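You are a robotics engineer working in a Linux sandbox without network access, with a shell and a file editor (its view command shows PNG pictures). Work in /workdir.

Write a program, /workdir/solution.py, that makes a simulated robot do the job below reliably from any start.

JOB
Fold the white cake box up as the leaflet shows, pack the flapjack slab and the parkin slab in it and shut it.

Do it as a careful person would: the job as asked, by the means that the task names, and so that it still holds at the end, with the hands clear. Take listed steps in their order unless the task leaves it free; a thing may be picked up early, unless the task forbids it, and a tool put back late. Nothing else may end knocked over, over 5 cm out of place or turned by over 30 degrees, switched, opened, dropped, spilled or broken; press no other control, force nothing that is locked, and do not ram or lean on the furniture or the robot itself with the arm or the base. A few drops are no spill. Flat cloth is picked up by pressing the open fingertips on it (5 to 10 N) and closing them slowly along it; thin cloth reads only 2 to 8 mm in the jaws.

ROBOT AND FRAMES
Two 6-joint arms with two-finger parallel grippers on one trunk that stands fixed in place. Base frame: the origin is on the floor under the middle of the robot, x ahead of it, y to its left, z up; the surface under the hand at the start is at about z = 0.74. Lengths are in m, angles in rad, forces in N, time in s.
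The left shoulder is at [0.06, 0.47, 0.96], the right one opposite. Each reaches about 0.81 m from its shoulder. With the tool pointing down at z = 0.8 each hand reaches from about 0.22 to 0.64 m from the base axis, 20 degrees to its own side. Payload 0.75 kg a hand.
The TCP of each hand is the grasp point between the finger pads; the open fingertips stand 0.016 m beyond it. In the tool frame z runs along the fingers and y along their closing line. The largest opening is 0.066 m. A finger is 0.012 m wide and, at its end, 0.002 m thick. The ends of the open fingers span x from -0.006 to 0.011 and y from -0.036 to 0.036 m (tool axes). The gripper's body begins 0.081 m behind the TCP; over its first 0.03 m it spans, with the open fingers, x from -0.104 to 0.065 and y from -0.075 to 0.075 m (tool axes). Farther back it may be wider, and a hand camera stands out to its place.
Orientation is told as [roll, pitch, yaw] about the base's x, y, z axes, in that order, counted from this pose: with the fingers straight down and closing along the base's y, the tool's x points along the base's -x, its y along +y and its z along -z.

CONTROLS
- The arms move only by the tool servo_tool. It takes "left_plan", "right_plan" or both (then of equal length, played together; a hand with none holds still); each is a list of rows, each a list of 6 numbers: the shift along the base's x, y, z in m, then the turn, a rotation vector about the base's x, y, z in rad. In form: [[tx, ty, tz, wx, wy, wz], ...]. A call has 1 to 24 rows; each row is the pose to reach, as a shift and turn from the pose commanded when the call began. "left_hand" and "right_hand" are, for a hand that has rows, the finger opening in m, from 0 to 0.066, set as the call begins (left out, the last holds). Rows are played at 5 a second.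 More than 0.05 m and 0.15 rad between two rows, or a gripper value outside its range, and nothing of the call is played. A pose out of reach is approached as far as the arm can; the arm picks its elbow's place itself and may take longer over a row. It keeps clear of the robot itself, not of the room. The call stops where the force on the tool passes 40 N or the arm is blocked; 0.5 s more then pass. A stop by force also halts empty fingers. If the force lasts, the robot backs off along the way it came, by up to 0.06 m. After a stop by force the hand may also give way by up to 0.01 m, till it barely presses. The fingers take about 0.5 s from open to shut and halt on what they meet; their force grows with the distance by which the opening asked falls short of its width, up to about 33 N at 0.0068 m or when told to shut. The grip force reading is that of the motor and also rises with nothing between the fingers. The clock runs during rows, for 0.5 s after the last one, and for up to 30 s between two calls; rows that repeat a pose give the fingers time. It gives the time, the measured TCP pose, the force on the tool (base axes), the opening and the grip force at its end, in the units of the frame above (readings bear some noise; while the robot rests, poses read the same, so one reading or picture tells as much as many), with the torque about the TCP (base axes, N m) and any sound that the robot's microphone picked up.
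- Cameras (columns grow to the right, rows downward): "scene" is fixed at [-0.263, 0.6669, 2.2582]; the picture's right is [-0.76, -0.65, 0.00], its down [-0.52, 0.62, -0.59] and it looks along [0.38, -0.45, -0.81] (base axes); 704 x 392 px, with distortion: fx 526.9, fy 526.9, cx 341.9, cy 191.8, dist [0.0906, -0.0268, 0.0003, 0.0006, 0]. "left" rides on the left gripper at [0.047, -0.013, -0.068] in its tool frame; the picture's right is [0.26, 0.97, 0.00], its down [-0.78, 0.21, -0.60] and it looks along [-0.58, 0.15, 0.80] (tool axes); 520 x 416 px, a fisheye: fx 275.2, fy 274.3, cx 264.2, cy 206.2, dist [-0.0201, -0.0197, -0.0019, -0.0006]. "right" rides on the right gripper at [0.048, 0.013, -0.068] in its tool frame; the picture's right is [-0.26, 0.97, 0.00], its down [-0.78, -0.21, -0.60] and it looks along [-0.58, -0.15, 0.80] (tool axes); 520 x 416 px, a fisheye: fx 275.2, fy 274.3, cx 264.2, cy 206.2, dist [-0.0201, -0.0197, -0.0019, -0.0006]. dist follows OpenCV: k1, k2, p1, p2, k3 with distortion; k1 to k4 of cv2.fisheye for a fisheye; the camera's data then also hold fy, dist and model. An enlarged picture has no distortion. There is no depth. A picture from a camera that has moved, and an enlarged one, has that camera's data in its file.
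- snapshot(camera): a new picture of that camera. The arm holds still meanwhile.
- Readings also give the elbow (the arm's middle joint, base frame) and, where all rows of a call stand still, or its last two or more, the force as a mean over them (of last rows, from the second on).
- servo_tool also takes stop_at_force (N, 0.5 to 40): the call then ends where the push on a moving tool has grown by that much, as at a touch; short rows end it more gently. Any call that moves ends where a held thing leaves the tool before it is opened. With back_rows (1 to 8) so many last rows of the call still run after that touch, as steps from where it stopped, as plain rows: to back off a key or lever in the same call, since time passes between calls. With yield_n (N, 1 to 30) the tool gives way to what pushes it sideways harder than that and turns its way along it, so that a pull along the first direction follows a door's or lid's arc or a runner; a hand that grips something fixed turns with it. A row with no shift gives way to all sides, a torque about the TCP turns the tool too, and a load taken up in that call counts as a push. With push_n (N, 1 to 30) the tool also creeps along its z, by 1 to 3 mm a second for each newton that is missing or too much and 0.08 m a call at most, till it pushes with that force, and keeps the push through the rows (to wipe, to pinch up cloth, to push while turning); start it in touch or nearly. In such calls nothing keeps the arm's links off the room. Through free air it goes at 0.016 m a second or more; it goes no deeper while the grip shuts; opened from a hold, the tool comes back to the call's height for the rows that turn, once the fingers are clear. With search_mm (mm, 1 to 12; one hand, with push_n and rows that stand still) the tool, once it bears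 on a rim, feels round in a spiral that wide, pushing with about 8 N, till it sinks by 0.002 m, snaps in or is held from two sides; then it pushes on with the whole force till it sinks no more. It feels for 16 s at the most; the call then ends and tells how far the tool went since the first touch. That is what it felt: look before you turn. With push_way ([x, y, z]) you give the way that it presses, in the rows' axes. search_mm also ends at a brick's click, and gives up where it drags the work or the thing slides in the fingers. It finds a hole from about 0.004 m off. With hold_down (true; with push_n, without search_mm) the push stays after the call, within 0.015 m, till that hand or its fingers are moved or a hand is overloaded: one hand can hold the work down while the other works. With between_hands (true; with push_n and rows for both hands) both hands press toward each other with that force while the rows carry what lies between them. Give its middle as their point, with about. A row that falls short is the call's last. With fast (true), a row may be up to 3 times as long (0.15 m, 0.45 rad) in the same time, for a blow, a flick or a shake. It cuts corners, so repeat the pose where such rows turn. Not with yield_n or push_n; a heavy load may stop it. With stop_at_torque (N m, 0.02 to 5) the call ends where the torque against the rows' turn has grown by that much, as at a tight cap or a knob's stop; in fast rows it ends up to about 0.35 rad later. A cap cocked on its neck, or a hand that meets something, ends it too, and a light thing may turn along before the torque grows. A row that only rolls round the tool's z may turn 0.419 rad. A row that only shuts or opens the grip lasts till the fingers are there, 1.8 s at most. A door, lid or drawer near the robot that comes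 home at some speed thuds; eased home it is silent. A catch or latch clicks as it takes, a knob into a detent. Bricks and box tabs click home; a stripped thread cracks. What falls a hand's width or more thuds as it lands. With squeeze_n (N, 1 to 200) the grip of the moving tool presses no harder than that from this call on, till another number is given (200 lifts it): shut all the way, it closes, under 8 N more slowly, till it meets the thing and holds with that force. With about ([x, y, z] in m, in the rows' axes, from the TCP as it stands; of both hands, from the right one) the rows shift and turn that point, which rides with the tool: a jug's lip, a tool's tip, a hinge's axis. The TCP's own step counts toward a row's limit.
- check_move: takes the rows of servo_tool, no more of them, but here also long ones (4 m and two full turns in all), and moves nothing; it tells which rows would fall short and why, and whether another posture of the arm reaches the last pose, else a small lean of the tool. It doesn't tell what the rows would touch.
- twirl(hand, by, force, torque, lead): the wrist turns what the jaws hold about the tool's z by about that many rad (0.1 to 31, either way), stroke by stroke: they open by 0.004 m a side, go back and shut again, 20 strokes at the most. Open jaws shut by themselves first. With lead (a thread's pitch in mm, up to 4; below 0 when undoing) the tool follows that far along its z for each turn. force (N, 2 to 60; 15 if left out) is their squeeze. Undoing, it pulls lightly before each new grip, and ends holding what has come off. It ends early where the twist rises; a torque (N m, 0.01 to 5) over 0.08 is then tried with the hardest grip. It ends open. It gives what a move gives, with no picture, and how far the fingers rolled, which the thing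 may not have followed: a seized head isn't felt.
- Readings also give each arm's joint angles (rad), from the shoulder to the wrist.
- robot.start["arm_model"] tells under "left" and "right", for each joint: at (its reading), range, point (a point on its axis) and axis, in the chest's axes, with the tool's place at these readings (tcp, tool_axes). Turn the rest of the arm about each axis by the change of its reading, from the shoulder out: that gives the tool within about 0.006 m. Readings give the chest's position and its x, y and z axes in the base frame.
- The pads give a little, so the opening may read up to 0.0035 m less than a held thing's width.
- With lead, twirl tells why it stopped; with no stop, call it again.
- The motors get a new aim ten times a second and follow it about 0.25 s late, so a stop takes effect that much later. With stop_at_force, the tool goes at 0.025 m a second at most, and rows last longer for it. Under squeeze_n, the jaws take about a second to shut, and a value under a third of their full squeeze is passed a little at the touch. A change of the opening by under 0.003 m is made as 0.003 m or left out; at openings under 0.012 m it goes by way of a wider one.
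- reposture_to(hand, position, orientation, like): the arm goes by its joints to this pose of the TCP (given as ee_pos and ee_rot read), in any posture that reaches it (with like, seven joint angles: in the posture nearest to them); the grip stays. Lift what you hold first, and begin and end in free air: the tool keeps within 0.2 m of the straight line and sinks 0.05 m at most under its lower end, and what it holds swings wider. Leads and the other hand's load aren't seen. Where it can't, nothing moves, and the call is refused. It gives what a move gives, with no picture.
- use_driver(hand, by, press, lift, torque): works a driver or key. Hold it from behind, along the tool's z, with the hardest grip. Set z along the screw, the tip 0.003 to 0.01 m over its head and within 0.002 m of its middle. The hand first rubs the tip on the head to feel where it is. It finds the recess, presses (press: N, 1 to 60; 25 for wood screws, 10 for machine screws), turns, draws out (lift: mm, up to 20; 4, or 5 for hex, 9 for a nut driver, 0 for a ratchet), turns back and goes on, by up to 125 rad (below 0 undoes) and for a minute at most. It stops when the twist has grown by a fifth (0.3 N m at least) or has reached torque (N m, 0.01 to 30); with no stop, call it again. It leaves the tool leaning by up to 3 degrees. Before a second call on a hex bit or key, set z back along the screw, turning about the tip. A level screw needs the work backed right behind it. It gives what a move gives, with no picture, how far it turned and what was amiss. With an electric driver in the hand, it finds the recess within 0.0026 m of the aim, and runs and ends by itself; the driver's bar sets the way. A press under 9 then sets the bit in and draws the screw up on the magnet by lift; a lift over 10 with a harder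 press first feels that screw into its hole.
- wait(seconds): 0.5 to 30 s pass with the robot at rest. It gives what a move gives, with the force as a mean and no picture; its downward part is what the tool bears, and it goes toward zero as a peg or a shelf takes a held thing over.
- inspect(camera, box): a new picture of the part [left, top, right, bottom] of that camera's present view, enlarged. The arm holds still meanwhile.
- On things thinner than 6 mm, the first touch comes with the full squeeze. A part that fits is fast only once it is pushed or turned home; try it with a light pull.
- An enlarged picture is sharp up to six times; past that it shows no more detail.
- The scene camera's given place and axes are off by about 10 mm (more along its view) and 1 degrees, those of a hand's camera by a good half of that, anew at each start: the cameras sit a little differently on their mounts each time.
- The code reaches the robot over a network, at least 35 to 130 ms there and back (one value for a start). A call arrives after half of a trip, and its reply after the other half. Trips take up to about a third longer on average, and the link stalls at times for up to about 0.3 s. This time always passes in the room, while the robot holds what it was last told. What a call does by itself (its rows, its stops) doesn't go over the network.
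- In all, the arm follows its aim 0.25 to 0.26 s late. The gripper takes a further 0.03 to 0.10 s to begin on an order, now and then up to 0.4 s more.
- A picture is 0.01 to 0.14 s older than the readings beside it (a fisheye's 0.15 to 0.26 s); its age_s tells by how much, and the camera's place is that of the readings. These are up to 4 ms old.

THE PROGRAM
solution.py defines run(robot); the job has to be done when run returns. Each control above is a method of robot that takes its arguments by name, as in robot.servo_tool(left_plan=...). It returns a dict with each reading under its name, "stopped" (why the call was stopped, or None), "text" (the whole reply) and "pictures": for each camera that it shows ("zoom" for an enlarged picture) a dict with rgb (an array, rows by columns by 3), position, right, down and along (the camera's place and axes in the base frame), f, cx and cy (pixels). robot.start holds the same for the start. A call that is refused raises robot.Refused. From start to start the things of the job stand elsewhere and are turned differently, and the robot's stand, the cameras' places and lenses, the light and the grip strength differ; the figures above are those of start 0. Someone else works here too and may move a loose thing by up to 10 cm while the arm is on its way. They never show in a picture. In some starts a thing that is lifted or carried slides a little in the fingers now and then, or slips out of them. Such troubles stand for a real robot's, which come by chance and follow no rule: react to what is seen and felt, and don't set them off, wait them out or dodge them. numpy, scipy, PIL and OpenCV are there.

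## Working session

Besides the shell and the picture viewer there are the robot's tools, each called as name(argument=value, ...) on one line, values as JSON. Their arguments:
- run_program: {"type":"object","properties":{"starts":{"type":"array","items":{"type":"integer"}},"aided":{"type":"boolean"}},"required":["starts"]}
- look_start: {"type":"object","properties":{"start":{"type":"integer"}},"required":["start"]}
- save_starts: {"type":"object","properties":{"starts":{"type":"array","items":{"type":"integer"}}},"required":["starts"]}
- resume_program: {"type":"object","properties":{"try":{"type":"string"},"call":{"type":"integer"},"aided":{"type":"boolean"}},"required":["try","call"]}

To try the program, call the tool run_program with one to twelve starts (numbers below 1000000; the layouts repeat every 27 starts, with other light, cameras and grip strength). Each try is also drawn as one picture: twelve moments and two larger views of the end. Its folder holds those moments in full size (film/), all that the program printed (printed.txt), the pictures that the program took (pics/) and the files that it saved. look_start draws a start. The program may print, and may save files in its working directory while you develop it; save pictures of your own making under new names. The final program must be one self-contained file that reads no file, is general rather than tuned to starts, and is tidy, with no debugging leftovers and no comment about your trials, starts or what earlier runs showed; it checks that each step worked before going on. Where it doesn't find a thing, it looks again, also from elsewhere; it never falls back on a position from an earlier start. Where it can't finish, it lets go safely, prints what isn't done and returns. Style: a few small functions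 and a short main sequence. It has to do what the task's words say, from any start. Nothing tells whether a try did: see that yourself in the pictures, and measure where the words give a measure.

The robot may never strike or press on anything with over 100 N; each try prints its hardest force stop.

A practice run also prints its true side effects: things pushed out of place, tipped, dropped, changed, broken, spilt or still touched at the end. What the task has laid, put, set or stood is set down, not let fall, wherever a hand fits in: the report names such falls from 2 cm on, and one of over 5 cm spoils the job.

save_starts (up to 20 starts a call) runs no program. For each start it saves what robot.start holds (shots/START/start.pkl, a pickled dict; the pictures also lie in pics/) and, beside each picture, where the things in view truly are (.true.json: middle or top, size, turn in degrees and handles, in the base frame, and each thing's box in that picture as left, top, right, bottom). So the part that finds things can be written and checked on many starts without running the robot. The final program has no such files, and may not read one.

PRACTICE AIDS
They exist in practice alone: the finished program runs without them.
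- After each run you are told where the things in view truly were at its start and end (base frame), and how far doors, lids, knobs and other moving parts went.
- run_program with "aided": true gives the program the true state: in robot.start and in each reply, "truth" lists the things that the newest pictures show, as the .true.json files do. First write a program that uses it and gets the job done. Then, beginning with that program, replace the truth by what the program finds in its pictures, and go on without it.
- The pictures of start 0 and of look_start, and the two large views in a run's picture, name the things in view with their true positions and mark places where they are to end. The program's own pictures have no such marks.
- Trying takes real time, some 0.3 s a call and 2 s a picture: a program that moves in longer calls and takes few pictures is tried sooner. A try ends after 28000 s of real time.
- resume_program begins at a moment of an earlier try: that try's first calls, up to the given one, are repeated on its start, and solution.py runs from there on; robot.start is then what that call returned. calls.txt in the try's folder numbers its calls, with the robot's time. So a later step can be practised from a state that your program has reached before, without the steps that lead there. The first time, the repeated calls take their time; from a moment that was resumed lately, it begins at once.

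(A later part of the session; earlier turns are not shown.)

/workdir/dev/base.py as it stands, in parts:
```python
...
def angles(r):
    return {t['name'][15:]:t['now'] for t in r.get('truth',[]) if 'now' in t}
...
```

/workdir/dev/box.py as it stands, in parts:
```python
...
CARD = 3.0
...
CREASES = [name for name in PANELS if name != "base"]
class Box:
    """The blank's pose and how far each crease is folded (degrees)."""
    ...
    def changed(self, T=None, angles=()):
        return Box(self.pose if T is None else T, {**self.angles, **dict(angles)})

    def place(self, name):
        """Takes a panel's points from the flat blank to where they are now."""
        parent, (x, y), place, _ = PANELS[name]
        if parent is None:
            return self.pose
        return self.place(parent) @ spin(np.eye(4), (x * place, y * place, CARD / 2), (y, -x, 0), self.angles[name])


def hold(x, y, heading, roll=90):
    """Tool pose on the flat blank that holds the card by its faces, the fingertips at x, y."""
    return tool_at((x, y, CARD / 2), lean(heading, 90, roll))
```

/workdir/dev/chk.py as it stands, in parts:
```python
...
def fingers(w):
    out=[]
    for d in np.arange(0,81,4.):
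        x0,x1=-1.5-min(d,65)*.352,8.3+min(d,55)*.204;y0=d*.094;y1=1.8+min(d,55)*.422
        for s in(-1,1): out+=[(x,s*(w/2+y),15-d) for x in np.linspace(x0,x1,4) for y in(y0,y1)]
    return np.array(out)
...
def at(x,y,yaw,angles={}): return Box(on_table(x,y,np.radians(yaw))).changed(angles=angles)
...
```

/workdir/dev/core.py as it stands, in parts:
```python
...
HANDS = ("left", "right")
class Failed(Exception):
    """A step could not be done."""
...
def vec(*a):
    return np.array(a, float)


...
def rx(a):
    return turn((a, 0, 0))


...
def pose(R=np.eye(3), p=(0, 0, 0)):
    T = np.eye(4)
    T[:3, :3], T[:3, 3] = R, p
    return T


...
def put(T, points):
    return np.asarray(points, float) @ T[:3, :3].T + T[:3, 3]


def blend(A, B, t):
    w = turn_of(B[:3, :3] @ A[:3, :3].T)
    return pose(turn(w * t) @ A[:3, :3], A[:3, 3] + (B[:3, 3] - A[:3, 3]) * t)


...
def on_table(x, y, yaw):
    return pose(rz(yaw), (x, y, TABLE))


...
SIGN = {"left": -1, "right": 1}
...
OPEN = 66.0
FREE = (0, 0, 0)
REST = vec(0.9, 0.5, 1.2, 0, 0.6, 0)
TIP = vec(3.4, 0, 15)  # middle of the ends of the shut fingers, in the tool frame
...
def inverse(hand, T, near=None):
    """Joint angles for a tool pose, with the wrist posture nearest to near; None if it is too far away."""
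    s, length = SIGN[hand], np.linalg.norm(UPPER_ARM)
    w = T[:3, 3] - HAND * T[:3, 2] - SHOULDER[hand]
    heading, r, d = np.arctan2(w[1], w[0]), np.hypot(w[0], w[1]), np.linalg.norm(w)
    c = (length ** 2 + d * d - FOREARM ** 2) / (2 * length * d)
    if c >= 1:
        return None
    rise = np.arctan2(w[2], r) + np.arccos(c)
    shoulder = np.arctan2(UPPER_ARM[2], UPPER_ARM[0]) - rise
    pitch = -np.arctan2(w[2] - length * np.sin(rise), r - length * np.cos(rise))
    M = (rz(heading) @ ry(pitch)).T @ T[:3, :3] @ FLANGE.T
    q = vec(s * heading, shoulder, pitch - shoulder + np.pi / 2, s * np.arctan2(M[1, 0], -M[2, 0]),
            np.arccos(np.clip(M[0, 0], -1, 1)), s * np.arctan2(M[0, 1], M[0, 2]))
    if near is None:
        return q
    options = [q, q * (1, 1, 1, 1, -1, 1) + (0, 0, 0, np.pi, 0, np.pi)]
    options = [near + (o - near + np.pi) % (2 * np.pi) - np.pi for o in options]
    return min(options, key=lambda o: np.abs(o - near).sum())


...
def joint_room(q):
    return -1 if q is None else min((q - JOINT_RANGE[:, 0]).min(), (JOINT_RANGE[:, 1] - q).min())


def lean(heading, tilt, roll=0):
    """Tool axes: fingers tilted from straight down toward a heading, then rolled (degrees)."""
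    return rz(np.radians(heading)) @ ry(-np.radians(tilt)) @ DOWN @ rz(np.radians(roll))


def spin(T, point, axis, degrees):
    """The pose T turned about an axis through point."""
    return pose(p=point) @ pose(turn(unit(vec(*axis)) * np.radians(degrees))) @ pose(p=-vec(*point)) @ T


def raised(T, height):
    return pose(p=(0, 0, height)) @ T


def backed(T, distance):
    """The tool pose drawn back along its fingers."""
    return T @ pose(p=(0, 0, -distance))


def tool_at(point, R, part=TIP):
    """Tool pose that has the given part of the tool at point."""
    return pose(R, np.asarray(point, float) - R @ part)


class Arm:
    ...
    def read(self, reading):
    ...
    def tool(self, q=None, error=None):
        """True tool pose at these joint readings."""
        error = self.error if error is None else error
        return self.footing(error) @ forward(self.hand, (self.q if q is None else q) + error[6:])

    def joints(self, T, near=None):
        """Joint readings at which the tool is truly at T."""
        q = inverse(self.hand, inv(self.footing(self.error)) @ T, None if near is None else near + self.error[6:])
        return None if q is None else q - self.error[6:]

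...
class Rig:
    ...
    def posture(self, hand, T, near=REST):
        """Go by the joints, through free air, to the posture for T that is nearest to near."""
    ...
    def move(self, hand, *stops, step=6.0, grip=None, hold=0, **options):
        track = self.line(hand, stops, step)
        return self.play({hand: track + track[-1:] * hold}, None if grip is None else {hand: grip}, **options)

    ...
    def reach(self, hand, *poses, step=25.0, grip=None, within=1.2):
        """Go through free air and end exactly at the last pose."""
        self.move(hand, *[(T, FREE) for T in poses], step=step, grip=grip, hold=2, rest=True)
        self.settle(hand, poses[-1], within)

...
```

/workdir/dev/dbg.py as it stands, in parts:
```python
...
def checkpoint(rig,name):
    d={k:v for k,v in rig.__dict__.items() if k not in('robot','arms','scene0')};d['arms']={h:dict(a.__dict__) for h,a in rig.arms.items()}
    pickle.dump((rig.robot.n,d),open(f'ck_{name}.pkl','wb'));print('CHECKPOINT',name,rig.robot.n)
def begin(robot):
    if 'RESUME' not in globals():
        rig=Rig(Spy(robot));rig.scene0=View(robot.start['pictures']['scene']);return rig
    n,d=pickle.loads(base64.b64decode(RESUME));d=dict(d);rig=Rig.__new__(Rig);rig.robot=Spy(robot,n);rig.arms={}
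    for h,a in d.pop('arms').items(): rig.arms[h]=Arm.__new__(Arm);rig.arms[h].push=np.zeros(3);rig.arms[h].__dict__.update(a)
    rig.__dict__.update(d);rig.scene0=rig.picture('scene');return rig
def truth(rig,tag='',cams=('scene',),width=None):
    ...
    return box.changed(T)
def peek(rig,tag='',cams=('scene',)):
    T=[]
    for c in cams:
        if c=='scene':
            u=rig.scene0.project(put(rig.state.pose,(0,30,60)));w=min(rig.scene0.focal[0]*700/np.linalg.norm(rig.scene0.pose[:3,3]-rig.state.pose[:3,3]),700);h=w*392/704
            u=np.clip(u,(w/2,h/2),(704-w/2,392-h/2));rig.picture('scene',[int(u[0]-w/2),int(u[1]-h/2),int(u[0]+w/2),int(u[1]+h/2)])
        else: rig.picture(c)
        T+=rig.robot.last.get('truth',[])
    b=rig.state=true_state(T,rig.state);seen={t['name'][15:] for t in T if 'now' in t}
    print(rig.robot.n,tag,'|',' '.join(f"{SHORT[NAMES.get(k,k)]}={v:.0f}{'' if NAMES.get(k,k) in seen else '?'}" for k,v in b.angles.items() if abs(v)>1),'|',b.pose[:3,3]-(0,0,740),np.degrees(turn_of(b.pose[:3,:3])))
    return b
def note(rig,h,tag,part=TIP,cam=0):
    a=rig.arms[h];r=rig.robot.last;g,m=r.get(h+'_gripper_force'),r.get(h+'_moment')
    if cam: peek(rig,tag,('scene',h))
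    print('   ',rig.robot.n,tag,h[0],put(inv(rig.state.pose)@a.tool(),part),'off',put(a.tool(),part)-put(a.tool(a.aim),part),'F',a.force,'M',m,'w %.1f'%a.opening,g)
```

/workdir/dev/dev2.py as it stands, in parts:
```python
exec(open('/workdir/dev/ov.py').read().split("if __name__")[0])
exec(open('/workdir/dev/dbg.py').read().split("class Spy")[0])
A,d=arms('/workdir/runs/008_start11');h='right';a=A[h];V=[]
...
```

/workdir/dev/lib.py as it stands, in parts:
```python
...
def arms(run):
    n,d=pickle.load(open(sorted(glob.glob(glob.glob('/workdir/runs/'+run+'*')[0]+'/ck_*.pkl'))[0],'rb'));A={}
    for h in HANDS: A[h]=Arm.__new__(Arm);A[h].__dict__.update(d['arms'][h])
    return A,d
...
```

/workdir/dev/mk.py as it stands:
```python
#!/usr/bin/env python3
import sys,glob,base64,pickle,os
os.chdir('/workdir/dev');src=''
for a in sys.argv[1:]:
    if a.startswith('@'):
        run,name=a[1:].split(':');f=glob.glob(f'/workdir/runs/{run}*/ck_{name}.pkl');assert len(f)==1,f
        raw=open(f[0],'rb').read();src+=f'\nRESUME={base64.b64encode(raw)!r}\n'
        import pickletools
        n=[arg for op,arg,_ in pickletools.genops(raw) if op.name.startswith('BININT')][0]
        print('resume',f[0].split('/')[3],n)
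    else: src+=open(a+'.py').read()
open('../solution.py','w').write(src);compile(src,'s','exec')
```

```bash
cd /workdir/dev; cat chk.py lib.py c2.py mont.py lg.py; ls ../runs
```

```text
import sys
for m in ('core','box'): exec(open(f'/workdir/dev/{m}.py').read())
from scipy.spatial import cKDTree
np.set_printoptions(precision=0,suppress=True,linewidth=220)
def cuboid(x,y,z,d=9):
    g=[np.linspace(a,b,max(2,int(abs(b-a)/d)+1)) for a,b in (x,y,z)];P=np.stack(np.meshgrid(*g,indexing='ij'),-1);m=np.ones(P.shape[:3],bool);m[1:-1,1:-1,1:-1]=0;return P[m]
def fingers(w):
    out=[]
    for d in np.arange(0,81,4.):
        x0,x1=-1.5-min(d,65)*.352,8.3+min(d,55)*.204;y0=d*.094;y1=1.8+min(d,55)*.422
        for s in(-1,1): out+=[(x,s*(w/2+y),15-d) for x in np.linspace(x0,x1,4) for y in(y0,y1)]
    return np.array(out)
def body(h):
    s=SIGN[h]
    return np.r_[cuboid((-20,20),(-75,75),(-106,-81)),cuboid((40,64),(s*13-13,s*13+13),(-99,-72)),cuboid((20,45),(-10,10),(-110,-90)),cuboid((-116,-65),(-21,21),(-143,-100)),cuboid((-65,-40),(-12,12),(-130,-110)),cuboid((-40,12),(-30,30),(-138,-106)),cuboid((-22,22),(-26,26),(-220,-138))]
BODY={h:body(h) for h in HANDS}
def links(h,q):
    s=SIGN[h];up=rz(s*q[0])@ry(q[1]);e=SHOULDER[h]+up@UPPER_ARM;w=e+FOREARM*(up@ry(q[2]-np.pi/2))[:,0];c=np.linspace(e,w,20)
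    return np.concatenate([c+26*d for d in np.r_[np.eye(3),-np.eye(3)]])
def card_dist(box,P,skip=()):
    best=(999,'')
    for n,(_,_,_,o) in PANELS.items():
        if n in skip: continue
        Q=put(inv(box.place(n)),P);z=abs(Q[:,2]-1.5)-1.5;k=np.where(z<min(best[0],40))[0]
        lo,hi=o.min(0),o.max(0);d=np.linalg.norm(np.maximum(np.maximum(lo-Q[k,:2],Q[k,:2]-hi),0),axis=1)
        if len(k):
            m=np.hypot(d,np.maximum(z[k],0)).min()
            if m<best[0]: best=(m,n)
    return best
def card_points(box): return np.concatenate([put(box.place(n),np.c_[o,np.full(len(o),1.5)]) for n,(_,_,_,o) in PANELS.items()])
def leaflet(P,foot): return (foot+0.6*(P[:,2]-TABLE)-P[:,0]).min()*.86
def plate(P): return np.hypot(np.maximum(P[:,0]-172,0),np.maximum(np.maximum(P[:,2]-833,768-P[:,2]),0)).min()
LIM=dict(reach=30,room=10,j5=15,table=15,plate=35,leaf=25,card=10,fcard=3,hands=35,bleaf=20,bplate=20)
def check(tag,seq,foot=540,verbose=False,quiet=False):
    """seq: list of (box, {hand:(T,w,skip)})"""
    W={};last={}
    def low(k,v,i,note=''):
        if k not in W or v<W[k][0]: W[k]=(v,i,note)
    Q={h:[] for h in HANDS}
    for i,(box,H) in enumerate(seq):
        pts={}
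        for h,(T,w,skip) in H.items():
            if h in last and h in seq[i-1][1]:
                for t in (.2,.4,.6,.8):
                    q=inverse(h,blend(seq[i-1][1][h][0],T,t),last[h])
                    if q is not None: last[h]=q;low(h[0].upper()+'j5',abs(np.degrees(q[4])),i)
            q=inverse(h,T,last.get(h,np.array([.9,.5,1.2,0,.6,0])));c=h[0].upper()
            wr=np.linalg.norm(T[:3,3]-HAND*T[:3,2]-SHOULDER[h]);low(c+'reach',590-wr,i)
            B=put(T,BODY[h]);F=put(T,fingers(w));A=np.r_[B,F]
            if q is not None:
                r=np.minimum(q-JOINT_RANGE[:,0],JOINT_RANGE[:,1]-q);low(c+'room',np.degrees(r.min()),i,'j%d'%(r.argmin()+1));last[h]=q;Q[h].append(q);A=np.r_[A,links(h,q)];low(c+'j5',abs(np.degrees(q[4])),i)
            low(c+'table',B[:,2].min()-TABLE,i);low(c+'tip',F[:,2].min()-TABLE,i);low(c+'plate',plate(A),i);low(c+'leaf',leaflet(A,foot),i);pts[h]=A
            if box is not None:
                d,n=card_dist(box,B);low(c+'card',d,i,n);d,n=card_dist(box,F,skip);low(c+'fcard',d,i,n)
        if len(pts)==2: low('hands',cKDTree(pts['left']).query(pts['right'])[0].min(),i)
        if box is not None: P=card_points(box);low('bleaf',leaflet(P,foot),i);low('bplate',plate(P),i);low('bz',P[:,2].min()-TABLE-1.5,i)
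    sc={k:v/LIM.get(k,LIM.get(k[1:])) for k,(v,i,n) in W.items() if k in LIM or k[1:] in LIM}
    if quiet: return -np.log(np.exp(-5*np.array(list(sc.values()))).sum())/5
    print(tag,' '.join(f'{k}={v:.0f}@{i}{n}' for k,(v,i,n) in W.items() if sc.get(k,9)<1.6))
    if verbose:
        for h in HANDS:
            if Q[h]: print('   ',h,np.degrees(Q[h][0]),np.degrees(Q[h][-1]))
    return W

def optimise(tag,f,x0,sd,n=260,foot=540,seed=0):
    rng=np.random.default_rng(seed);x=np.array(x0,float);sd=np.array(sd,float);best=check('',f(*x),foot,quiet=True)
    for i in range(n):
        y=x+sd*rng.normal(size=len(x))*(rng.random(len(x))<.5)*(1-.8*i/n);v=check('',f(*y),foot,quiet=True)
        if v>best: x,best=y,v
    check(f'{tag} {best:.2f} {x}',f(*x),foot,True);return x
F,K='right','left';ALL=list(PANELS)
def at(x,y,yaw,angles={}): return Box(on_table(x,y,np.radians(yaw))).changed(angles=angles)
def tilted(b,point,axis,deg,angles={}): return b.changed(b.pose@spin(np.eye(4),point,axis,deg),angles)
import sys,pickle,glob,os,json,time
for m in ('core','see','box','track'): exec(open(f'/workdir/dev/{m}.py').read())
np.set_printoptions(precision=2,suppress=True,linewidth=200)
def load(f):
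    d=json.load(open(f[:-4]+'.json'));d['rgb']=cv2.imread(f)[...,::-1].copy();return View(d)
def arms(run):
    n,d=pickle.load(open(sorted(glob.glob(glob.glob('/workdir/runs/'+run+'*')[0]+'/ck_*.pkl'))[0],'rb'));A={}
    for h in HANDS: A[h]=Arm.__new__(Arm);A[h].__dict__.update(d['arms'][h])
    return A,d
def shots(run):
    """(call number, hand, view, reply, last readings) of each hand picture of a run"""
    R=glob.glob(f'/workdir/runs/{run}*')[0];log=pickle.load(open(R+'/log.pkl','rb'));out=[]
    for h in HANDS:
        S=[];last=None
        for n,name,k,r in log:
            if 'left_ee_pos' in r: last=r
            if name=='snapshot' and k['camera']==h: S.append((n,r,last))
        fs=[f for f in sorted(glob.glob(R+f'/pics/*_{h}.png')) if '000_' not in f];fs=fs[len(fs)-len(S):]
        for (n,r,last),f in zip(S,fs):
            v=load(f);v.file=f;v.hand=h;v.n=n;v.reply=r;v.last=last
            v.q=inverse(h,v.given@inv(MOUNT[h]),np.delete(last[h+'_joint angles'],2) if last else REST);out.append(v)
    return sorted(out,key=lambda v:v.n)
def overlay(v,box,cam,s=1.5,found=None):
    im=cv2.resize(v.rgb[...,::-1],None,fx=s,fy=s,interpolation=cv2.INTER_CUBIC).copy();idx,p,u,n=silhouette(v,box,cam)
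    for i,a in zip(idx,u): cv2.circle(im,tuple(np.int32(((a+.5)*s-.5)*8)),9,(0,0,255) if found is None or i not in found else (0,160,0),-1,cv2.LINE_AA,3)
    cv2.putText(im,str(getattr(v,'n','')),(5,18),0,.6,(0,255,255),2);return im
def sheet(ims,cols):
    ims=list(ims)+[ims[0]*0]*(-len(ims)%cols);cv2.imwrite('/tmp/m.png',np.vstack([np.hstack(ims[i:i+cols]) for i in range(0,len(ims),cols)]))
exec(open('/workdir/dev/chk.py').read())
if sys.argv[1]=='1':
  for r1,r2 in ((90,90),(90,-90),(-90,90),(-90,-90)):
    def f(X,Y,yaw,beta,hd,u,X2,Y2,yaw2):
        bb=tilted(at(X,Y,yaw),(-130,0,0),(0,-1,0),beta,{'far front ear':40});S=hold(99,u,hd,r2)
        seq=[(bb,{F:(bb.place('far front ear')@hold(107,-100,90,r1),3,['far front ear']),K:(bb.place('far side')@S,50,['far side'])})]
        for t,be,th in ((0,beta,50),(.5,beta/2,70),(1,0,90),(1,0,126)):
            b2=tilted(at(X+(X2-X)*t,Y+(Y2-Y)*t,yaw+(yaw2-yaw)*t),(-130,0,0),(0,-1,0),be,{'far side':th,'far front ear':20});seq.append((b2,{K:(b2.place('far side')@S,3,['far side'])}))
        return seq
    optimise(f'far {r1} {r2}',lambda Y,beta,hd,u,Y2:f(345,Y,0,beta,hd,u,345,Y2,0),(60,50,-175,30,60),(25,4,5,8,25),120)
else:
  for r1,r2 in ((90,90),(90,-90),(-90,90),(-90,-90)):
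    def f(X,Y,beta,hd1,u1,hd,u,Y2,yaw):
        A={'far side':92,'far front ear':20};bb=tilted(at(X,Y,yaw),(118,0,0),(0,1,0),beta,A);S=hold(-99,u,hd,r2);G=hold(99,u1,hd1,r1)
        b0=at(345,Y,0,A)
        seq=[(b0,{K:(b0.place('far side')@G,3,['far side'])}),(bb,{K:(bb.place('far side')@G,3,['far side']),F:(bb.place('near side')@S,50,['near side'])})]
        for t,be,th in ((0,beta,50),(.5,beta/2,70),(1,0,90),(1,0,126)):
            b2=tilted(at(X+(365-X)*t,Y+(Y2-Y)*t,yaw),(118,0,0),(0,1,0),be,{**A,'near side':th});seq.append((b2,{F:(b2.place('near side')@S,3,['near side'])}))
        return seq
    optimise(f'near {r1} {r2}',lambda X,Y,beta,hd1,u1,hd,u,Y2:f(X,Y,beta,hd1,u1,hd,u,Y2,0),(320,30,35,-160,40,15,-30,-60),(15,25,4,5,8,5,8,25),200)
import sys,glob,cv2,numpy as np,os
def mont(fs,cols,out='/tmp/m.png',scale=1):
    ims=[cv2.imread(f) for f in fs]
    h=max(i.shape[0] for i in ims);w=max(i.shape[1] for i in ims)
    W=np.zeros((h*((len(ims)+cols-1)//cols),w*cols,3),np.uint8)
    for k,(i,f) in enumerate(zip(ims,fs)):
        i=i.copy();cv2.putText(i,os.path.basename(f)[:-4],(5,18),0,0.6,(0,255,255),2)
        W[k//cols*h:k//cols*h+i.shape[0],k%cols*w:k%cols*w+i.shape[1]]=i
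    if scale!=1: W=cv2.resize(W,None,fx=scale,fy=scale,interpolation=cv2.INTER_AREA)
    cv2.imwrite(out,W)
if __name__=='__main__':
    run=sorted(glob.glob('/workdir/runs/*'),key=os.path.getmtime)[-1] if sys.argv[1]=='last' else glob.glob('/workdir/runs/'+sys.argv[1]+'*')[0]
    fs=[f for f in sorted(glob.glob(run+'/pics/'+sys.argv[2]+'.png')) if not os.path.basename(f).startswith('000')]
    if len(sys.argv)>5: fs=eval('fs['+sys.argv[5]+']')
    print(run,len(fs));mont(fs,int(sys.argv[3]),scale=float(sys.argv[4]) if len(sys.argv)>4 else 1)
import sys,pickle,glob,os
exec(open('/workdir/dev/core.py').read())
np.set_printoptions(precision=1,suppress=True,linewidth=220)
run=glob.glob('/workdir/runs/'+sys.argv[1]+'*')[0];h=sys.argv[2];a,b=int(sys.argv[3]),int(sys.argv[4])
n,d=pickle.load(open(sorted(glob.glob(run+'/ck_*.pkl'))[0],'rb'));arm=Arm.__new__(Arm);arm.__dict__.update(d['arms'][h])
for n,name,k,r in pickle.load(open(run+'/log.pkl','rb')):
    if a<=n<=b and name=='servo_tool' and h+'_plan' in k:
        arm.read(r);M=inv(d['box'])@arm.tool();w=arm.opening
        print(n,len(k[h+'_plan']),put(M,(8.3,w/2,15)),put(M,(8.3,-w/2,15)),arm.force,'w %.1f'%w,r[h+'_gripper_force'],r[h+'_moment'])
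003_start7
004_start11
005_start12
005_start22
006_start13
006_start6
007_start22
008_start11
009_start11
010_start11
011_start11
012_start11
013_start11
014_start11
015_start11
016_start11
017_start11
018_start11
019_start11
020_start11
021_start11
022_start11
023_start11
```

```bash
cd /workdir/dev; python3 - <<'E'
s=open('dbg.py').read()
s=s.replace("d['arms']={h:dict(a.__dict__) for h,a in rig.arms.items()}\n","d['arms']={h:dict(a.__dict__) for h,a in rig.arms.items()};d['heard']=''\n    if 'state' in d: d['state']=(d['state'].pose,d['state'].angles)\n")
s=s.replace("    rig.__dict__.update(d);rig.scene0","    if 'state' in d: d['state']=Box(*d['state'])\n    rig.__dict__.update(d);rig.scene0")
open('dbg.py','w').write(s)
E
./mk.py core see box track steps dbg cal11 @008:cal e15
```

```text
resume 008_start11 36
```

resume_program(try="008_start11", call=36, aided=true)

```text
start 11: the program ran to its end; ended at 129 s after 33 calls; force stops 0; side effects: bake box right front ear is still touched; picture: runs/024_start11/film.png
truly, at the start (base frame, m): white cake box middle [0.336, 0.004, 0.741], turned 1.0 degrees; flapjack slab middle [0.413, -0.319, 0.75], turned -60.0 degrees; white cake box inside top [0.336, 0.006, 0.743], turned 1.0 degrees; parkin slab middle [0.545, 0.309, 0.75], turned 88.0 degrees; white cake box back wall middle [0.333, 0.105, 0.741], turned to -0.0 degrees (shut 90.0, open 0.0); white cake box lid middle [0.331, 0.2, 0.741], turned to 0.0 degrees (shut 90.0, open 0.0); white cake box left back ear middle [0.228, 0.102, 0.741], turned to 0.0 degrees (shut 90.0, open 0.0); white cake box right back ear middle [0.439, 0.107, 0.741], turned to 0.0 degrees (shut 90.0, open 0.0); white cake box left lid wing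 middle [0.236, 0.201, 0.741], turned to 0.0 degrees (shut 90.0, open 0.0); white cake box right lid wing middle [0.427, 0.206, 0.741], turned to 0.0 degrees (shut 90.0, open 0.0); white cake box lid flap middle [0.329, 0.291, 0.741], turned to 0.0 degrees (shut 90.0, open 0.0); white cake box left side middle [0.23, 0.002, 0.741], turned to -0.0 degrees (shut 90.0, open 0.0); white cake box right side middle [0.441, 0.007, 0.741], turned to -0.0 degrees (shut 90.0, open 0.0); white cake box left front ear middle [0.232, -0.101, 0.741], turned to -0.0 degrees (shut 90.0, open 0.0); white cake box front wall middle [0.338, -0.097, 0.741], turned to -0.0 degrees (shut 90.0, open 0.0); white cake box wall top middle [0.338, -0.124, 0.741], turned to -0.0 degrees (shut 90.0, open 0.0)
truly, at the end (base frame, m): white cake box middle [0.336, -0.053, 0.741], turned 4.0 degrees; flapjack slab middle [0.413, -0.319, 0.75], turned -60.0 degrees; white cake box inside top [0.336, -0.051, 0.743], turned 4.0 degrees; parkin slab middle [0.545, 0.309, 0.75], turned 88.0 degrees; white cake box right front ear middle [0.447, -0.142, 0.76], turned to 37.3 degrees (shut 90.0, open 0.0); white cake box wall top middle [0.344, -0.18, 0.742], turned to -0.0 degrees (shut 90.0, open 0.0); white cake box front wall middle [0.342, -0.153, 0.742], turned to 0.3 degrees (shut 90.0, open 0.0); white cake box right side middle [0.441, -0.046, 0.742], turned to 0.9 degrees (shut 90.0, open 0.0); white cake box inner wall middle [0.346, -0.207, 0.742], turned to 0.0 degrees (shut 90.0, open 0.0); white cake box right back ear middle [0.435, 0.054, 0.742], turned to 0.6 degrees (shut 90.0, open 0.0); white cake box back wall middle [0.33, 0.048, 0.742], turned to 0.0 degrees (shut 90.0, open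 0.0); white cake box left side middle [0.23, -0.059, 0.742], turned to 0.3 degrees (shut 90.0, open 0.0); box leaflet middle [0.704, -0.042, 0.873], turned -89.0 degrees; white cake box left back ear middle [0.224, 0.041, 0.742], turned to 0.2 degrees (shut 90.0, open 0.0); white cake box right lid wing middle [0.418, 0.152, 0.742], turned to 0.0 degrees (shut 90.0, open 0.0); white cake box lid middle [0.323, 0.143, 0.742], turned to -0.0 degrees (shut 90.0, open 0.0)
truly, parts that move: white cake box back wall turns from 90 (shut) to 0 (open) degrees: -0 at the start, -0.2 to -0 on the way, 0 at the end; white cake box lid turns from 90 (shut) to 0 (open) degrees: 0 at the start, 0 to 0.1 on the way, -0 at the end; white cake box left back ear turns from 90 (shut) to 0 (open) degrees: 0 at the start, 0 to 0.2 on the way, 0.2 at the end; white cake box right back ear turns from 90 (shut) to 0 (open) degrees: 0 at the start, -0.1 to 0.6 on the way, 0.6 at the end; white cake box left lid wing turns from 90 (shut) to 0 (open) degrees: 0 at the start, 0 to 0 on the way, 0 at the end; white cake box right lid wing turns from 90 (shut) to 0 (open) degrees: 0 at the start, 0 to 0 on the way, 0 at the end; white cake box lid flap turns from 90 (shut) to 0 (open) degrees: 0 at the start, 0 to 0 on the way, 0 at the end; white cake box left side turns from 90 (shut) to 0 (open) degrees: -0 at the start, -0 to 0.3 on the way, 0.3 at the end
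    41 hover r [ -0.3 -29.7  12. ] off [0. 0. 0.] F [ 1.7  1.9 -0.6] M [0.02, 0.01, 0.02] w 0.0 25.8
45 dragged |  | [340.4 -50.2   0. ] [0.  0.  1.6]
CHECKPOINT flat 45
    51 pressed r [105.8 -79.7   1.9] off [-0.1 -1.2 -0.8] F [-6.3 -5.7 22.7] M [0.53, 0.13, 0.23] w 57.1 0.0
    52 shut r [105.8 -77.4   2.2] off [-0.2  1.1 -0.5] F [-3.7 -2.6 17.8] M [0.66, -0.03, 0.19] w 51.6 8.8
55 rolled | Rf=53 | [339.5 -52.1   0. ] [0.  0.  2.5]
    55 rolled r [105.4 -73.3   4.7] off [-0.5 -0.2  0.9] F [-2.1 -5.7 16.3] M [0.24, -0.14, -0.15] w 51.4 8.6
59 pinched | R=1 Rf=22 | [336.6 -55.6   0. ] [0.  0.  3.4]
CHECKPOINT ear 59
66 at ear | R=1 Rf=22 | [336.6 -55.6   0. ] [0.  0.  3.4]
    66 at ear r [106.2 -99.2  21.4] off [0. 0. 0.] F [-0.8 -1.1 -0.6] M [-0.03, -0.05, -0.08] w 51.0 0.0
69 shut | Rf=37 | [335.8 -52.6   0. ] [0.  0.  3.6]
    69 shut r [ 106.7 -101.9   22.4] off [0.3 0.8 1. ] F [ 0.1 -0.3  0.3] M [-0.01, 0.01, -0.01] w 1.8 33.2
Traceback (most recent call last):
  File "solution.py", line 717, in run
    try: f(rig)
         ~^^^^^
  File "solution.py", line 759, in run
    fold_far_side(rig,b);b=peek(rig,'far',('scene','left','right'));checkpoint(rig,'far')
    ~~~~~~~~~~~~~^^^^^^^
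  File "solution.py", line 654, in fold_far_side
    follow(rig, FRONT, "far front ear", ear, [(b, FREE) for b in (box, tipped(box, -130, 12), tipped(flat, -130, 40), shown)], step=14);note(rig,FRONT,'shown',TIP,1)
    ~~~~~~^^^^^^^^^^^^^^^^^^^^^^^^^^^^^^^^^^^^^^^^^^^^^^^^^^^^^^^^^^^^^^^^^^^^^^^^^^^^^^^^^^^^^^^^^^^^^^^^^^^^^^^^^^^^^^^^^^^^^^^^^^^^^
  File "solution.py", line 621, in follow
    return rig.move(hand, *stops, step=step)
           ~~~~~~~~^^^^^^^^^^^^^^^^^^^^^^^^^
  File "solution.py", line 313, in move
    track = self.line(hand, stops, step)
  File "solution.py", line 284, in line
    raise Failed(f"the {hand} arm cannot reach its work")
<run_path>.Failed: the right arm cannot reach its work
```

```bash
cd /workdir/dev; cat > c3.py <<'E'
exec(open('/workdir/dev/chk.py').read())
def tipped(box, edge, degrees, angles=()):
    return box.changed(spin(box.pose, put(box.pose, (edge, 0, 0)), box.pose[:3, 1] * np.sign(edge), degrees), angles)
A={'far front ear':38}
for r in (90,-90):
  ear=hold(107,-106,90,r);box=at(336,-55,3.4,A);flat=at(345,90,0,A);q=REST
  for b in (box, tipped(box, -130, 12), tipped(flat, -130, 40), tipped(flat,-130,65)):
    T=b.place('far front ear')@ear;q=inverse('right',T,q);print(r,T[:3,3],T[:3,2]*100,None if q is None else np.degrees(q))
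E
python3 c3.py; python3 mont.py last '*' 3 0.8
```

```text
90 [ 453. -159.  771.] [ -5.  79. -62.] [ 21.  44.  99.  77.  51. -42.]
90 [ 441. -160.  820.] [  8.  79. -60.] [ 23.  33. 110.  85.  45. -56.]
90 [379. -21. 918.] [ 40.  79. -47.] [  51.   21.  113.  142.   19. -107.]
90 [289. -21. 971.] [ 56.  79. -26.] [  68.   10.  127.  203.   34. -176.]
-90 [ 446. -160.  771.] [ -5.  79. -62.] [ 21.  43. 101.  78.  50. 136.]
-90 [ 434. -160.  819.] [  8.  79. -60.] [ 23.  33. 111.  86.  45. 123.]
-90 [374. -21. 914.] [ 40.  79. -47.] [ 51.  21. 114. 146.  19.  70.]
-90 [286. -21. 965.] [ 56.  79. -26.] [ 69.  11. 128. 203.  36.   4.]
/workdir/runs/024_start11 11
```

View /tmp/m.png

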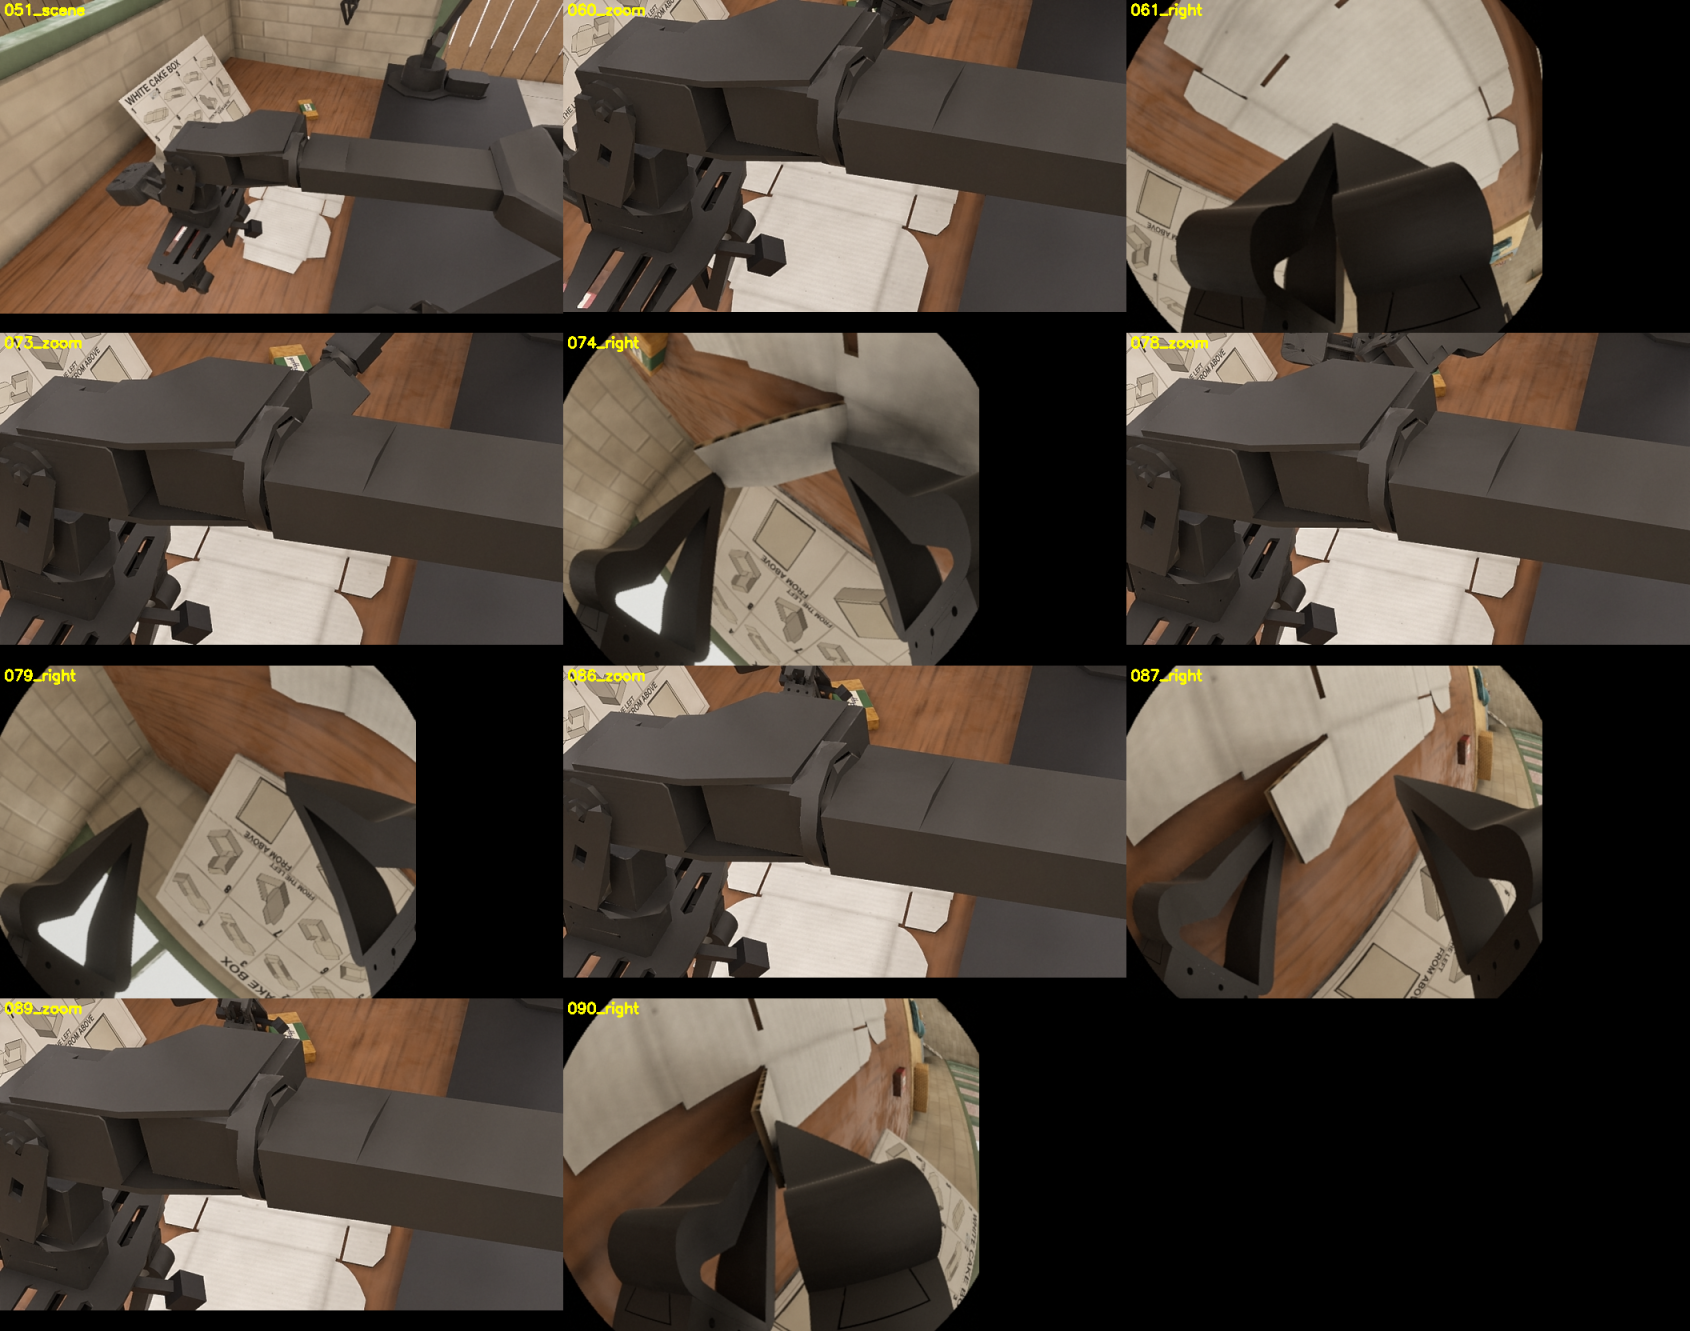

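```bash
cd /workdir/dev; grep -n "def look_poses" -A32 flat.py; cat ../runs/008_start11/printed.txt | head -30; ls ../runs/024_start11/film | head -20
```

```text
37:def look_poses(arm,box):
38-    s=SIGN[arm.hand];out=[]
39-    for heading,tilt,roll,dist,y in((58,15,0,230,-20),(100,25,70,190,0),(100,35,120,170,-30),(20,25,120,180,20),(20,20,-100,180,0),(75,25,-120,180,20),(90,15,-60,220,0)):
40-        R=lean(s*heading,tilt,s*roll);look=R@unit(vec(-0.3,0,0.95));target=put(box,(0,30,0))+vec(0,-s*y,0)
41-        T=tool_at(target-look*dist,R,MOUNT[arm.hand][:3,3]);T[2,3]=max(T[2,3],810)
42-        if joint_room(arm.joints(T))>0.12: out.append(T)
43-    return out
44-def calibrate(rig,box):
45-    for h in HANDS:
46-        arm=rig.arms[h];views=[]
47-        for T in look_poses(arm,box):
48-            tr=rig.swing(h,T);rig.play({h:tr+tr[-1:]*2},rest=True);arm.learn_sag()
49-            views.append(rig.picture(h))
50-        arm.mount,q=find_mount(arm,views)
51-        for v in views: v.pose=arm.tool(v.q)@arm.mount;v.edges=flat_fit(v,box)
52-        m=fit_arm(arm,views,box)
53-        for v in views: v.edges=flat_fit(v,box,spans=(4,3)) if not setattr(v,'pose',arm.tool(v.q)@arm.mount) else None
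54-        m=fit_arm(arm,views,box)
55-        print(h,'mount',q,len(views),[len(v.edges[0]) for v in views],'px',round(m,2),np.round(arm.error[:3],1),np.round(np.degrees(arm.error[3:]),1))
56-        rig.play({h:rig.swing(h,park_pose(h))},rest=True);arm.learn_sag()
left mount 0.7647058823529411 7 [152, 120, 120, 153, 125, 122, 138] px 0.38 [-1.4 -3.7 -0.8] [ 0.4 -0.4 -0.3  0.6 -0.1  0.3 -1.9 -1.1  3.2]
right mount 1.0 6 [165, 141, 128, 153, 159, 161] px 0.32 [-3.4 -2.2 -1. ] [ 0.3  0.2 -0.1 -0.2  0.3 -0.3 -0.1 -0.2 -0.2]
CHECKPOINT cal 36
41 pre left tip [-0.1 19.5 11.5] aim [-0.1 19.5 11.5] F [ 1.7 -2.9 -0.9] open 0.0
42  left tip [ 1.3 20.9 10.6] aim [ 0. 20.  9.] F [-1.9  4.6  2.2] open 0.0
43  left tip [ 0.7 20.7  7. ] aim [-0. 20.  6.] F [-2.1  4.2  2.8] open 0.0
44  left tip [ 0.5 20.8  4.8] aim [-0. 20.  4.] F [-1.9  4.3  2.3] open 0.0
45  left tip [ 0.8 19.8  4.7] aim [-0. 20.  2.] F [-2.1  3.6  3.6] open 0.0
46  left tip [ 1.2 19.   4.7] aim [ 0. 20. -0.] F [-2.6  3.4  5.4] open 0.0
47  left tip [ 1.5 18.1  4.7] aim [ 0. 20. -2.] F [-3.6  5.4  9.3] open 0.0
48  left tip [ 2.4 17.   4.5] aim [ 0. 20. -4.] F [-5.3  7.3 13. ] open 0.0
49  left tip [ 3.1 15.7  4.5] aim [-0. 20. -7.] F [-5.3  6.2 13.3] open 0.0
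50  left tip [ 3.8 14.   4.3] aim [ -0.  20. -10.] F [-5.1  7.8 15.6] open 0.0
51  left tip [ 4.8 12.6  4.3] aim [ -0.  20. -14.] F [-5.6  9.2 19.9] open 0.0
52  left tip [-0.9 21.4 27.5] aim [ 0. 20. 30.] F [ 2.6 -3.7 -2.7] open 0.0
59 pre right tip [   3.  -208.3   12.8] aim [  -0. -210.   12.] F [-0.9 -0.9  0.3] open 0.0
60  right tip [   2.  -209.4    8.8] aim [  -0. -210.    9.] F [-2.9 -1.   2.7] open 0.0
61  right tip [   2.6 -209.     6.1] aim [  -0. -210.    6.] F [-1.6 -2.1  3. ] open 0.0
62  right tip [   2.3 -209.1    4.2] aim [   0. -210.    4.] F [-2.8 -1.1  2.1] open 0.0
63  right tip [   2.3 -208.8    2.3] aim [  -0. -210.    2.] F [-2.4 -1.4  2. ] open 0.0
64  right tip [   2.  -208.9   -0.1] aim [   0. -210.    0.] F [-2.5 -0.8  2.5] open 0.0
65  right tip [   2.4 -208.8   -0.3] aim [   0. -210.   -2.] F [-5.2 -5.6 11. ] open 0.0
66  right tip [   2.4 -208.8   -0.4] aim [  -0. -210.   -4.] F [-8.1 -8.7 17. ] open 0.0
67  right tip [   2.5 -208.7   -0.4] aim [  -0. -210.   -7.] F [-10.  -12.1  23.7] open 0.0
68  right tip [   2.3 -208.7   -0.6] aim [  -0. -210.  -10.] F [-12.9 -15.4  29.8] open 0.0
   NOTE 69 stopped in row 1 (right hand): the force on the tool passed its limit at 48 N (the readings are from after the stop); the commanded pose is now the measured one ['stops so far: 1, the hardest at 48 N', 'stopped in row 1 (right hand): the force on the tool passed its limit at 48 N (the readings are from after the stop); the commanded pose is now the measured one']
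69  right tip [   2.8 -206.1    1.6] aim [   2.8 -206.1    1.6] F [-0.  -0.2  1.7] open 0.0
   NOTE 70 None ['stops so far: 1, the hardest at 48 N']
70  right tip [  -2.7 -211.6   26.1] aim [  -0. -210.   30.] F [ 2.7  0.9 -3.4] open 0.0
   NOTE 71 None ['stops so far: 1, the hardest at 48 N']
00_78s.png
01_79s.png
02_85s.png
03_85s.png
04_91s.png
05_96s.png
06_103s.png
07_110s.png
08_116s.png
09_116s.png
10_124s.png
11_129s.png
```

```bash
cd /workdir/dev; cat > steps.py <<'E'


# ---------------------------------------------------------------- moves of a hand

FRONT, BACK = "right", "left"  # the hands at the box's front and at its lid
SHUT, HARD = 0.0, 200


def at(x, y, yaw, angles=None):
    return Box(on_table(x, y, np.radians(yaw)), angles)


def tipped(box, edge, degrees, angles=()):
    """The box tipped up about the line x = edge of its blank."""
    return box.changed(spin(box.pose, put(box.pose, (edge, 0, 0)), box.pose[:3, 1] * np.sign(edge), degrees), angles)


def down(force):
    return (0, 0, -force)


def path_of(name, grip, *stages):
    """Stops for a hand that holds a panel while the box goes through stages, each a box or (box, push)."""
    stages, stops = [s if isinstance(s, tuple) else (s, FREE) for s in stages], []
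    for (a, push_a), (b, push_b) in zip(stages[:1] + stages, stages):
        for t in np.arange(1, 5) / 4 if stops else [1]:
            box = Box(blend(a.pose, b.pose, t), {k: a.angles[k] + (b.angles[k] - a.angles[k]) * t for k in CREASES})
            stops.append((box.place(name) @ grip, vec(*push_a) * (1 - t) + vec(*push_b) * t))
    return stops


def wrist_for(arm, poses):
    """Of the wrist's two postures at the first pose, the one that keeps farther from the joints' ends along all."""
    def room(q):
        least = joint_room(q)
        for A, B in zip(poses, poses[1:]):
            for t in (0.25, 0.5, 0.75, 1):
                q = arm.joints(blend(A, B, t), q)
                least = min(least, joint_room(q))
        return least

    q = arm.joints(poses[0])
    if q is None:
        raise Failed(f"the {arm.hand} arm cannot reach its work")
    return max(q, (q * (1, 1, 1, 1, -1, 1) + (0, 0, 0, 2 * np.pi, 0, 2 * np.pi)) % (2 * np.pi) - (0, 0, 0, np.pi, 0, np.pi) if 0 else flipped(q), key=room)


def flipped(q):
    return (q * (1, 1, 1, 1, -1, 1) + (np.pi, np.pi, np.pi, 0, np.pi, 0)) % (2 * np.pi) - np.pi


def park(rig, hand):
    """Stand a hand at its own end of the table, its camera toward the work."""
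    rig.posture(hand, pose(lean(SIGN[hand] * 90, 30), (340, -SIGN[hand] * 340, 1040)))


def come(rig, hand, path, opening, back=35, up=90):
    """Bring a free hand to the start of a path: by its joints to above it, then down, then along its fingers."""
    poses = [stop[0] if isinstance(stop, tuple) else stop for stop in path]
    T = poses[0]
    above = raised(backed(T, back), up)
    rig.posture(hand, above, wrist_for(rig.arms[hand], [above, backed(T, back)] + poses))
    rig.reach(hand, backed(T, back), grip=opening, step=18, within=2.5)
    rig.reach(hand, T, step=8)


def shut(rig, hand, squeeze=HARD):
    """Close the fingers where the hand stands; the opening that is left."""
    arm = rig.arms[hand]
    rig.move(hand, arm.tool(arm.aim), grip=SHUT, hold=4, squeeze_n=squeeze)
    return arm.opening


def leave(rig, hand, opening=50, back=55, up=70):
    """Open the fingers and draw the hand back along them, then up."""
    arm = rig.arms[hand]
    T = arm.tool(arm.aim)
    rig.move(hand, (T, FREE), grip=opening, hold=3)
    rig.move(hand, backed(T, back), raised(backed(T, back), up), step=15)


# ---------------------------------------------------------------- folding

def pinch_ear(rig, box):
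    """Raise the far front ear off the table: one fingertip presses it by its crease, the other lifts its end."""
    opening, inner = 58, vec(8.3, 29, 15)
    T = box.pose @ tool_at((106, -78.5, CARD - 0.3), rx(np.radians(1.9)) @ lean(0, 30), inner)
    rig.posture(FRONT, raised(T, 100), rig.arms[FRONT].joints(T, REST))
    rig.reach(FRONT, raised(T, 25), grip=opening, step=18, within=4)
    rig.reach(FRONT, raised(T, 7), step=6)
    rig.move(FRONT, T, (T, down(19)), step=4, hold=1);note(rig,FRONT,'pressed',inner)
    rig.move(FRONT, T, grip=42, squeeze_n=10, hold=5);note(rig,FRONT,'shut',inner)
    T = T @ pose(p=(0, (opening - rig.arms[FRONT].opening) / 2, 0))
    crease = put(box.pose, (0, -73.3, CARD / 2))
    rig.move(FRONT, *[(spin(T, crease, -box.pose[:3, 0], a), down(p)) for a, p in ((15, 19), (30, 17), (42, 14), (54, 12))]);note(rig,FRONT,'rolled',inner)
    T = rig.arms[FRONT].tool(rig.arms[FRONT].aim)
    rig.move(FRONT, (T, down(6)), grip=OPEN, hold=2)
    rig.move(FRONT, (raised(T, 8), FREE), raised(T, 100), step=15)


def fold_far_side(rig, box):
    """One hand tips the blank up by the raised ear; the other takes the far side and rolls it over."""
    box = box.changed(angles={"far front ear": 38})
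    flat = at(345, 90, 0, box.angles)
    showing = path_of("far front ear", hold(107, -106, 90, 90), box, tipped(box, -130, 12), tipped(flat, -130, 40), tipped(flat, -130, 65))
    rolling = path_of("far side", hold(97, 33, 180, -90), *[
        (tipped(flat, -130, tip, {"far side": fold}), down(push))
        for tip, fold, push in ((65, 0, 0), (55, 30, 3), (30, 60, 3), (0, 90, 6), (0, 126, 8), (0, 95, 3))])
    come(rig, FRONT, showing, 52)
    shut(rig, FRONT);note(rig,FRONT,'shut',TIP,1)
    rig.move(FRONT, *showing, step=14);note(rig,FRONT,'shown',TIP,1)
    come(rig, BACK, rolling, 60, back=55, up=10);note(rig,BACK,'at side',TIP,1)
    shut(rig, BACK)
    leave(rig, FRONT, OPEN, back=60, up=10)
    park(rig, FRONT);note(rig,BACK,'held',TIP,1)
    rig.move(BACK, *rolling[:13], step=8);note(rig,BACK,'90',TIP,1)
    rig.move(BACK, *rolling[13:17], step=8);note(rig,BACK,'126',TIP,1)
    rig.move(BACK, *rolling[17:], step=8)
    leave(rig, BACK)
E
python3 - <<'E'
s=open('/workdir/dev/steps.py').read()
s=s.replace("(q * (1, 1, 1, 1, -1, 1) + (0, 0, 0, 2 * np.pi, 0, 2 * np.pi)) % (2 * np.pi) - (0, 0, 0, np.pi, 0, np.pi) if 0 else flipped(q)","flipped(q)")
s=s.replace('''def flipped(q):
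    return (q * (1, 1, 1, 1, -1, 1) + (np.pi, np.pi, np.pi, 0, np.pi, 0)) % (2 * np.pi) - np.pi


''','')
open('/workdir/dev/steps.py','w').write(s)
s=open('/workdir/dev/core.py').read()
s=s.replace('''    options = [q, q * (1, 1, 1, 1, -1, 1) + (0, 0, 0, np.pi, 0, np.pi)]
    options = [near + (o - near + np.pi) % (2 * np.pi) - np.pi for o in options]
    return min(options, key=lambda o: np.abs(o - near).sum())
''','''    return min([near + wrapped(o - near) for o in (q, flipped(q))], key=lambda o: np.abs(o - near).sum())


def wrapped(a):
    return (a + np.pi) % (2 * np.pi) - np.pi


def flipped(q):
    """The wrist's other posture for the same tool pose."""
    return wrapped(q * (1, 1, 1, 1, -1, 1) + (0, 0, 0, np.pi, 0, np.pi))
''')
open('/workdir/dev/core.py','w').write(s)
s=open('/workdir/dev/dbg.py').read()
s=s.replace("if cam: peek(rig,tag,('scene',h))","if cam: peek(rig,tag,HANDS)")
s=s.replace("def peek(rig,tag='',cams=('scene',)):","def peek(rig,tag='',cams=HANDS):")
open('/workdir/dev/dbg.py','w').write(s)
E
cat > e16.py <<'E'
@guarded
def run(rig):
    park(rig,BACK);b=peek(rig,'start')
    fold_far_side(rig,b);park(rig,BACK);b=peek(rig,'far',('scene','left','right'));checkpoint(rig,'far')
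E
./mk.py core see box track steps dbg @024:ear e16
```

```text
resume 024_start11 59
```

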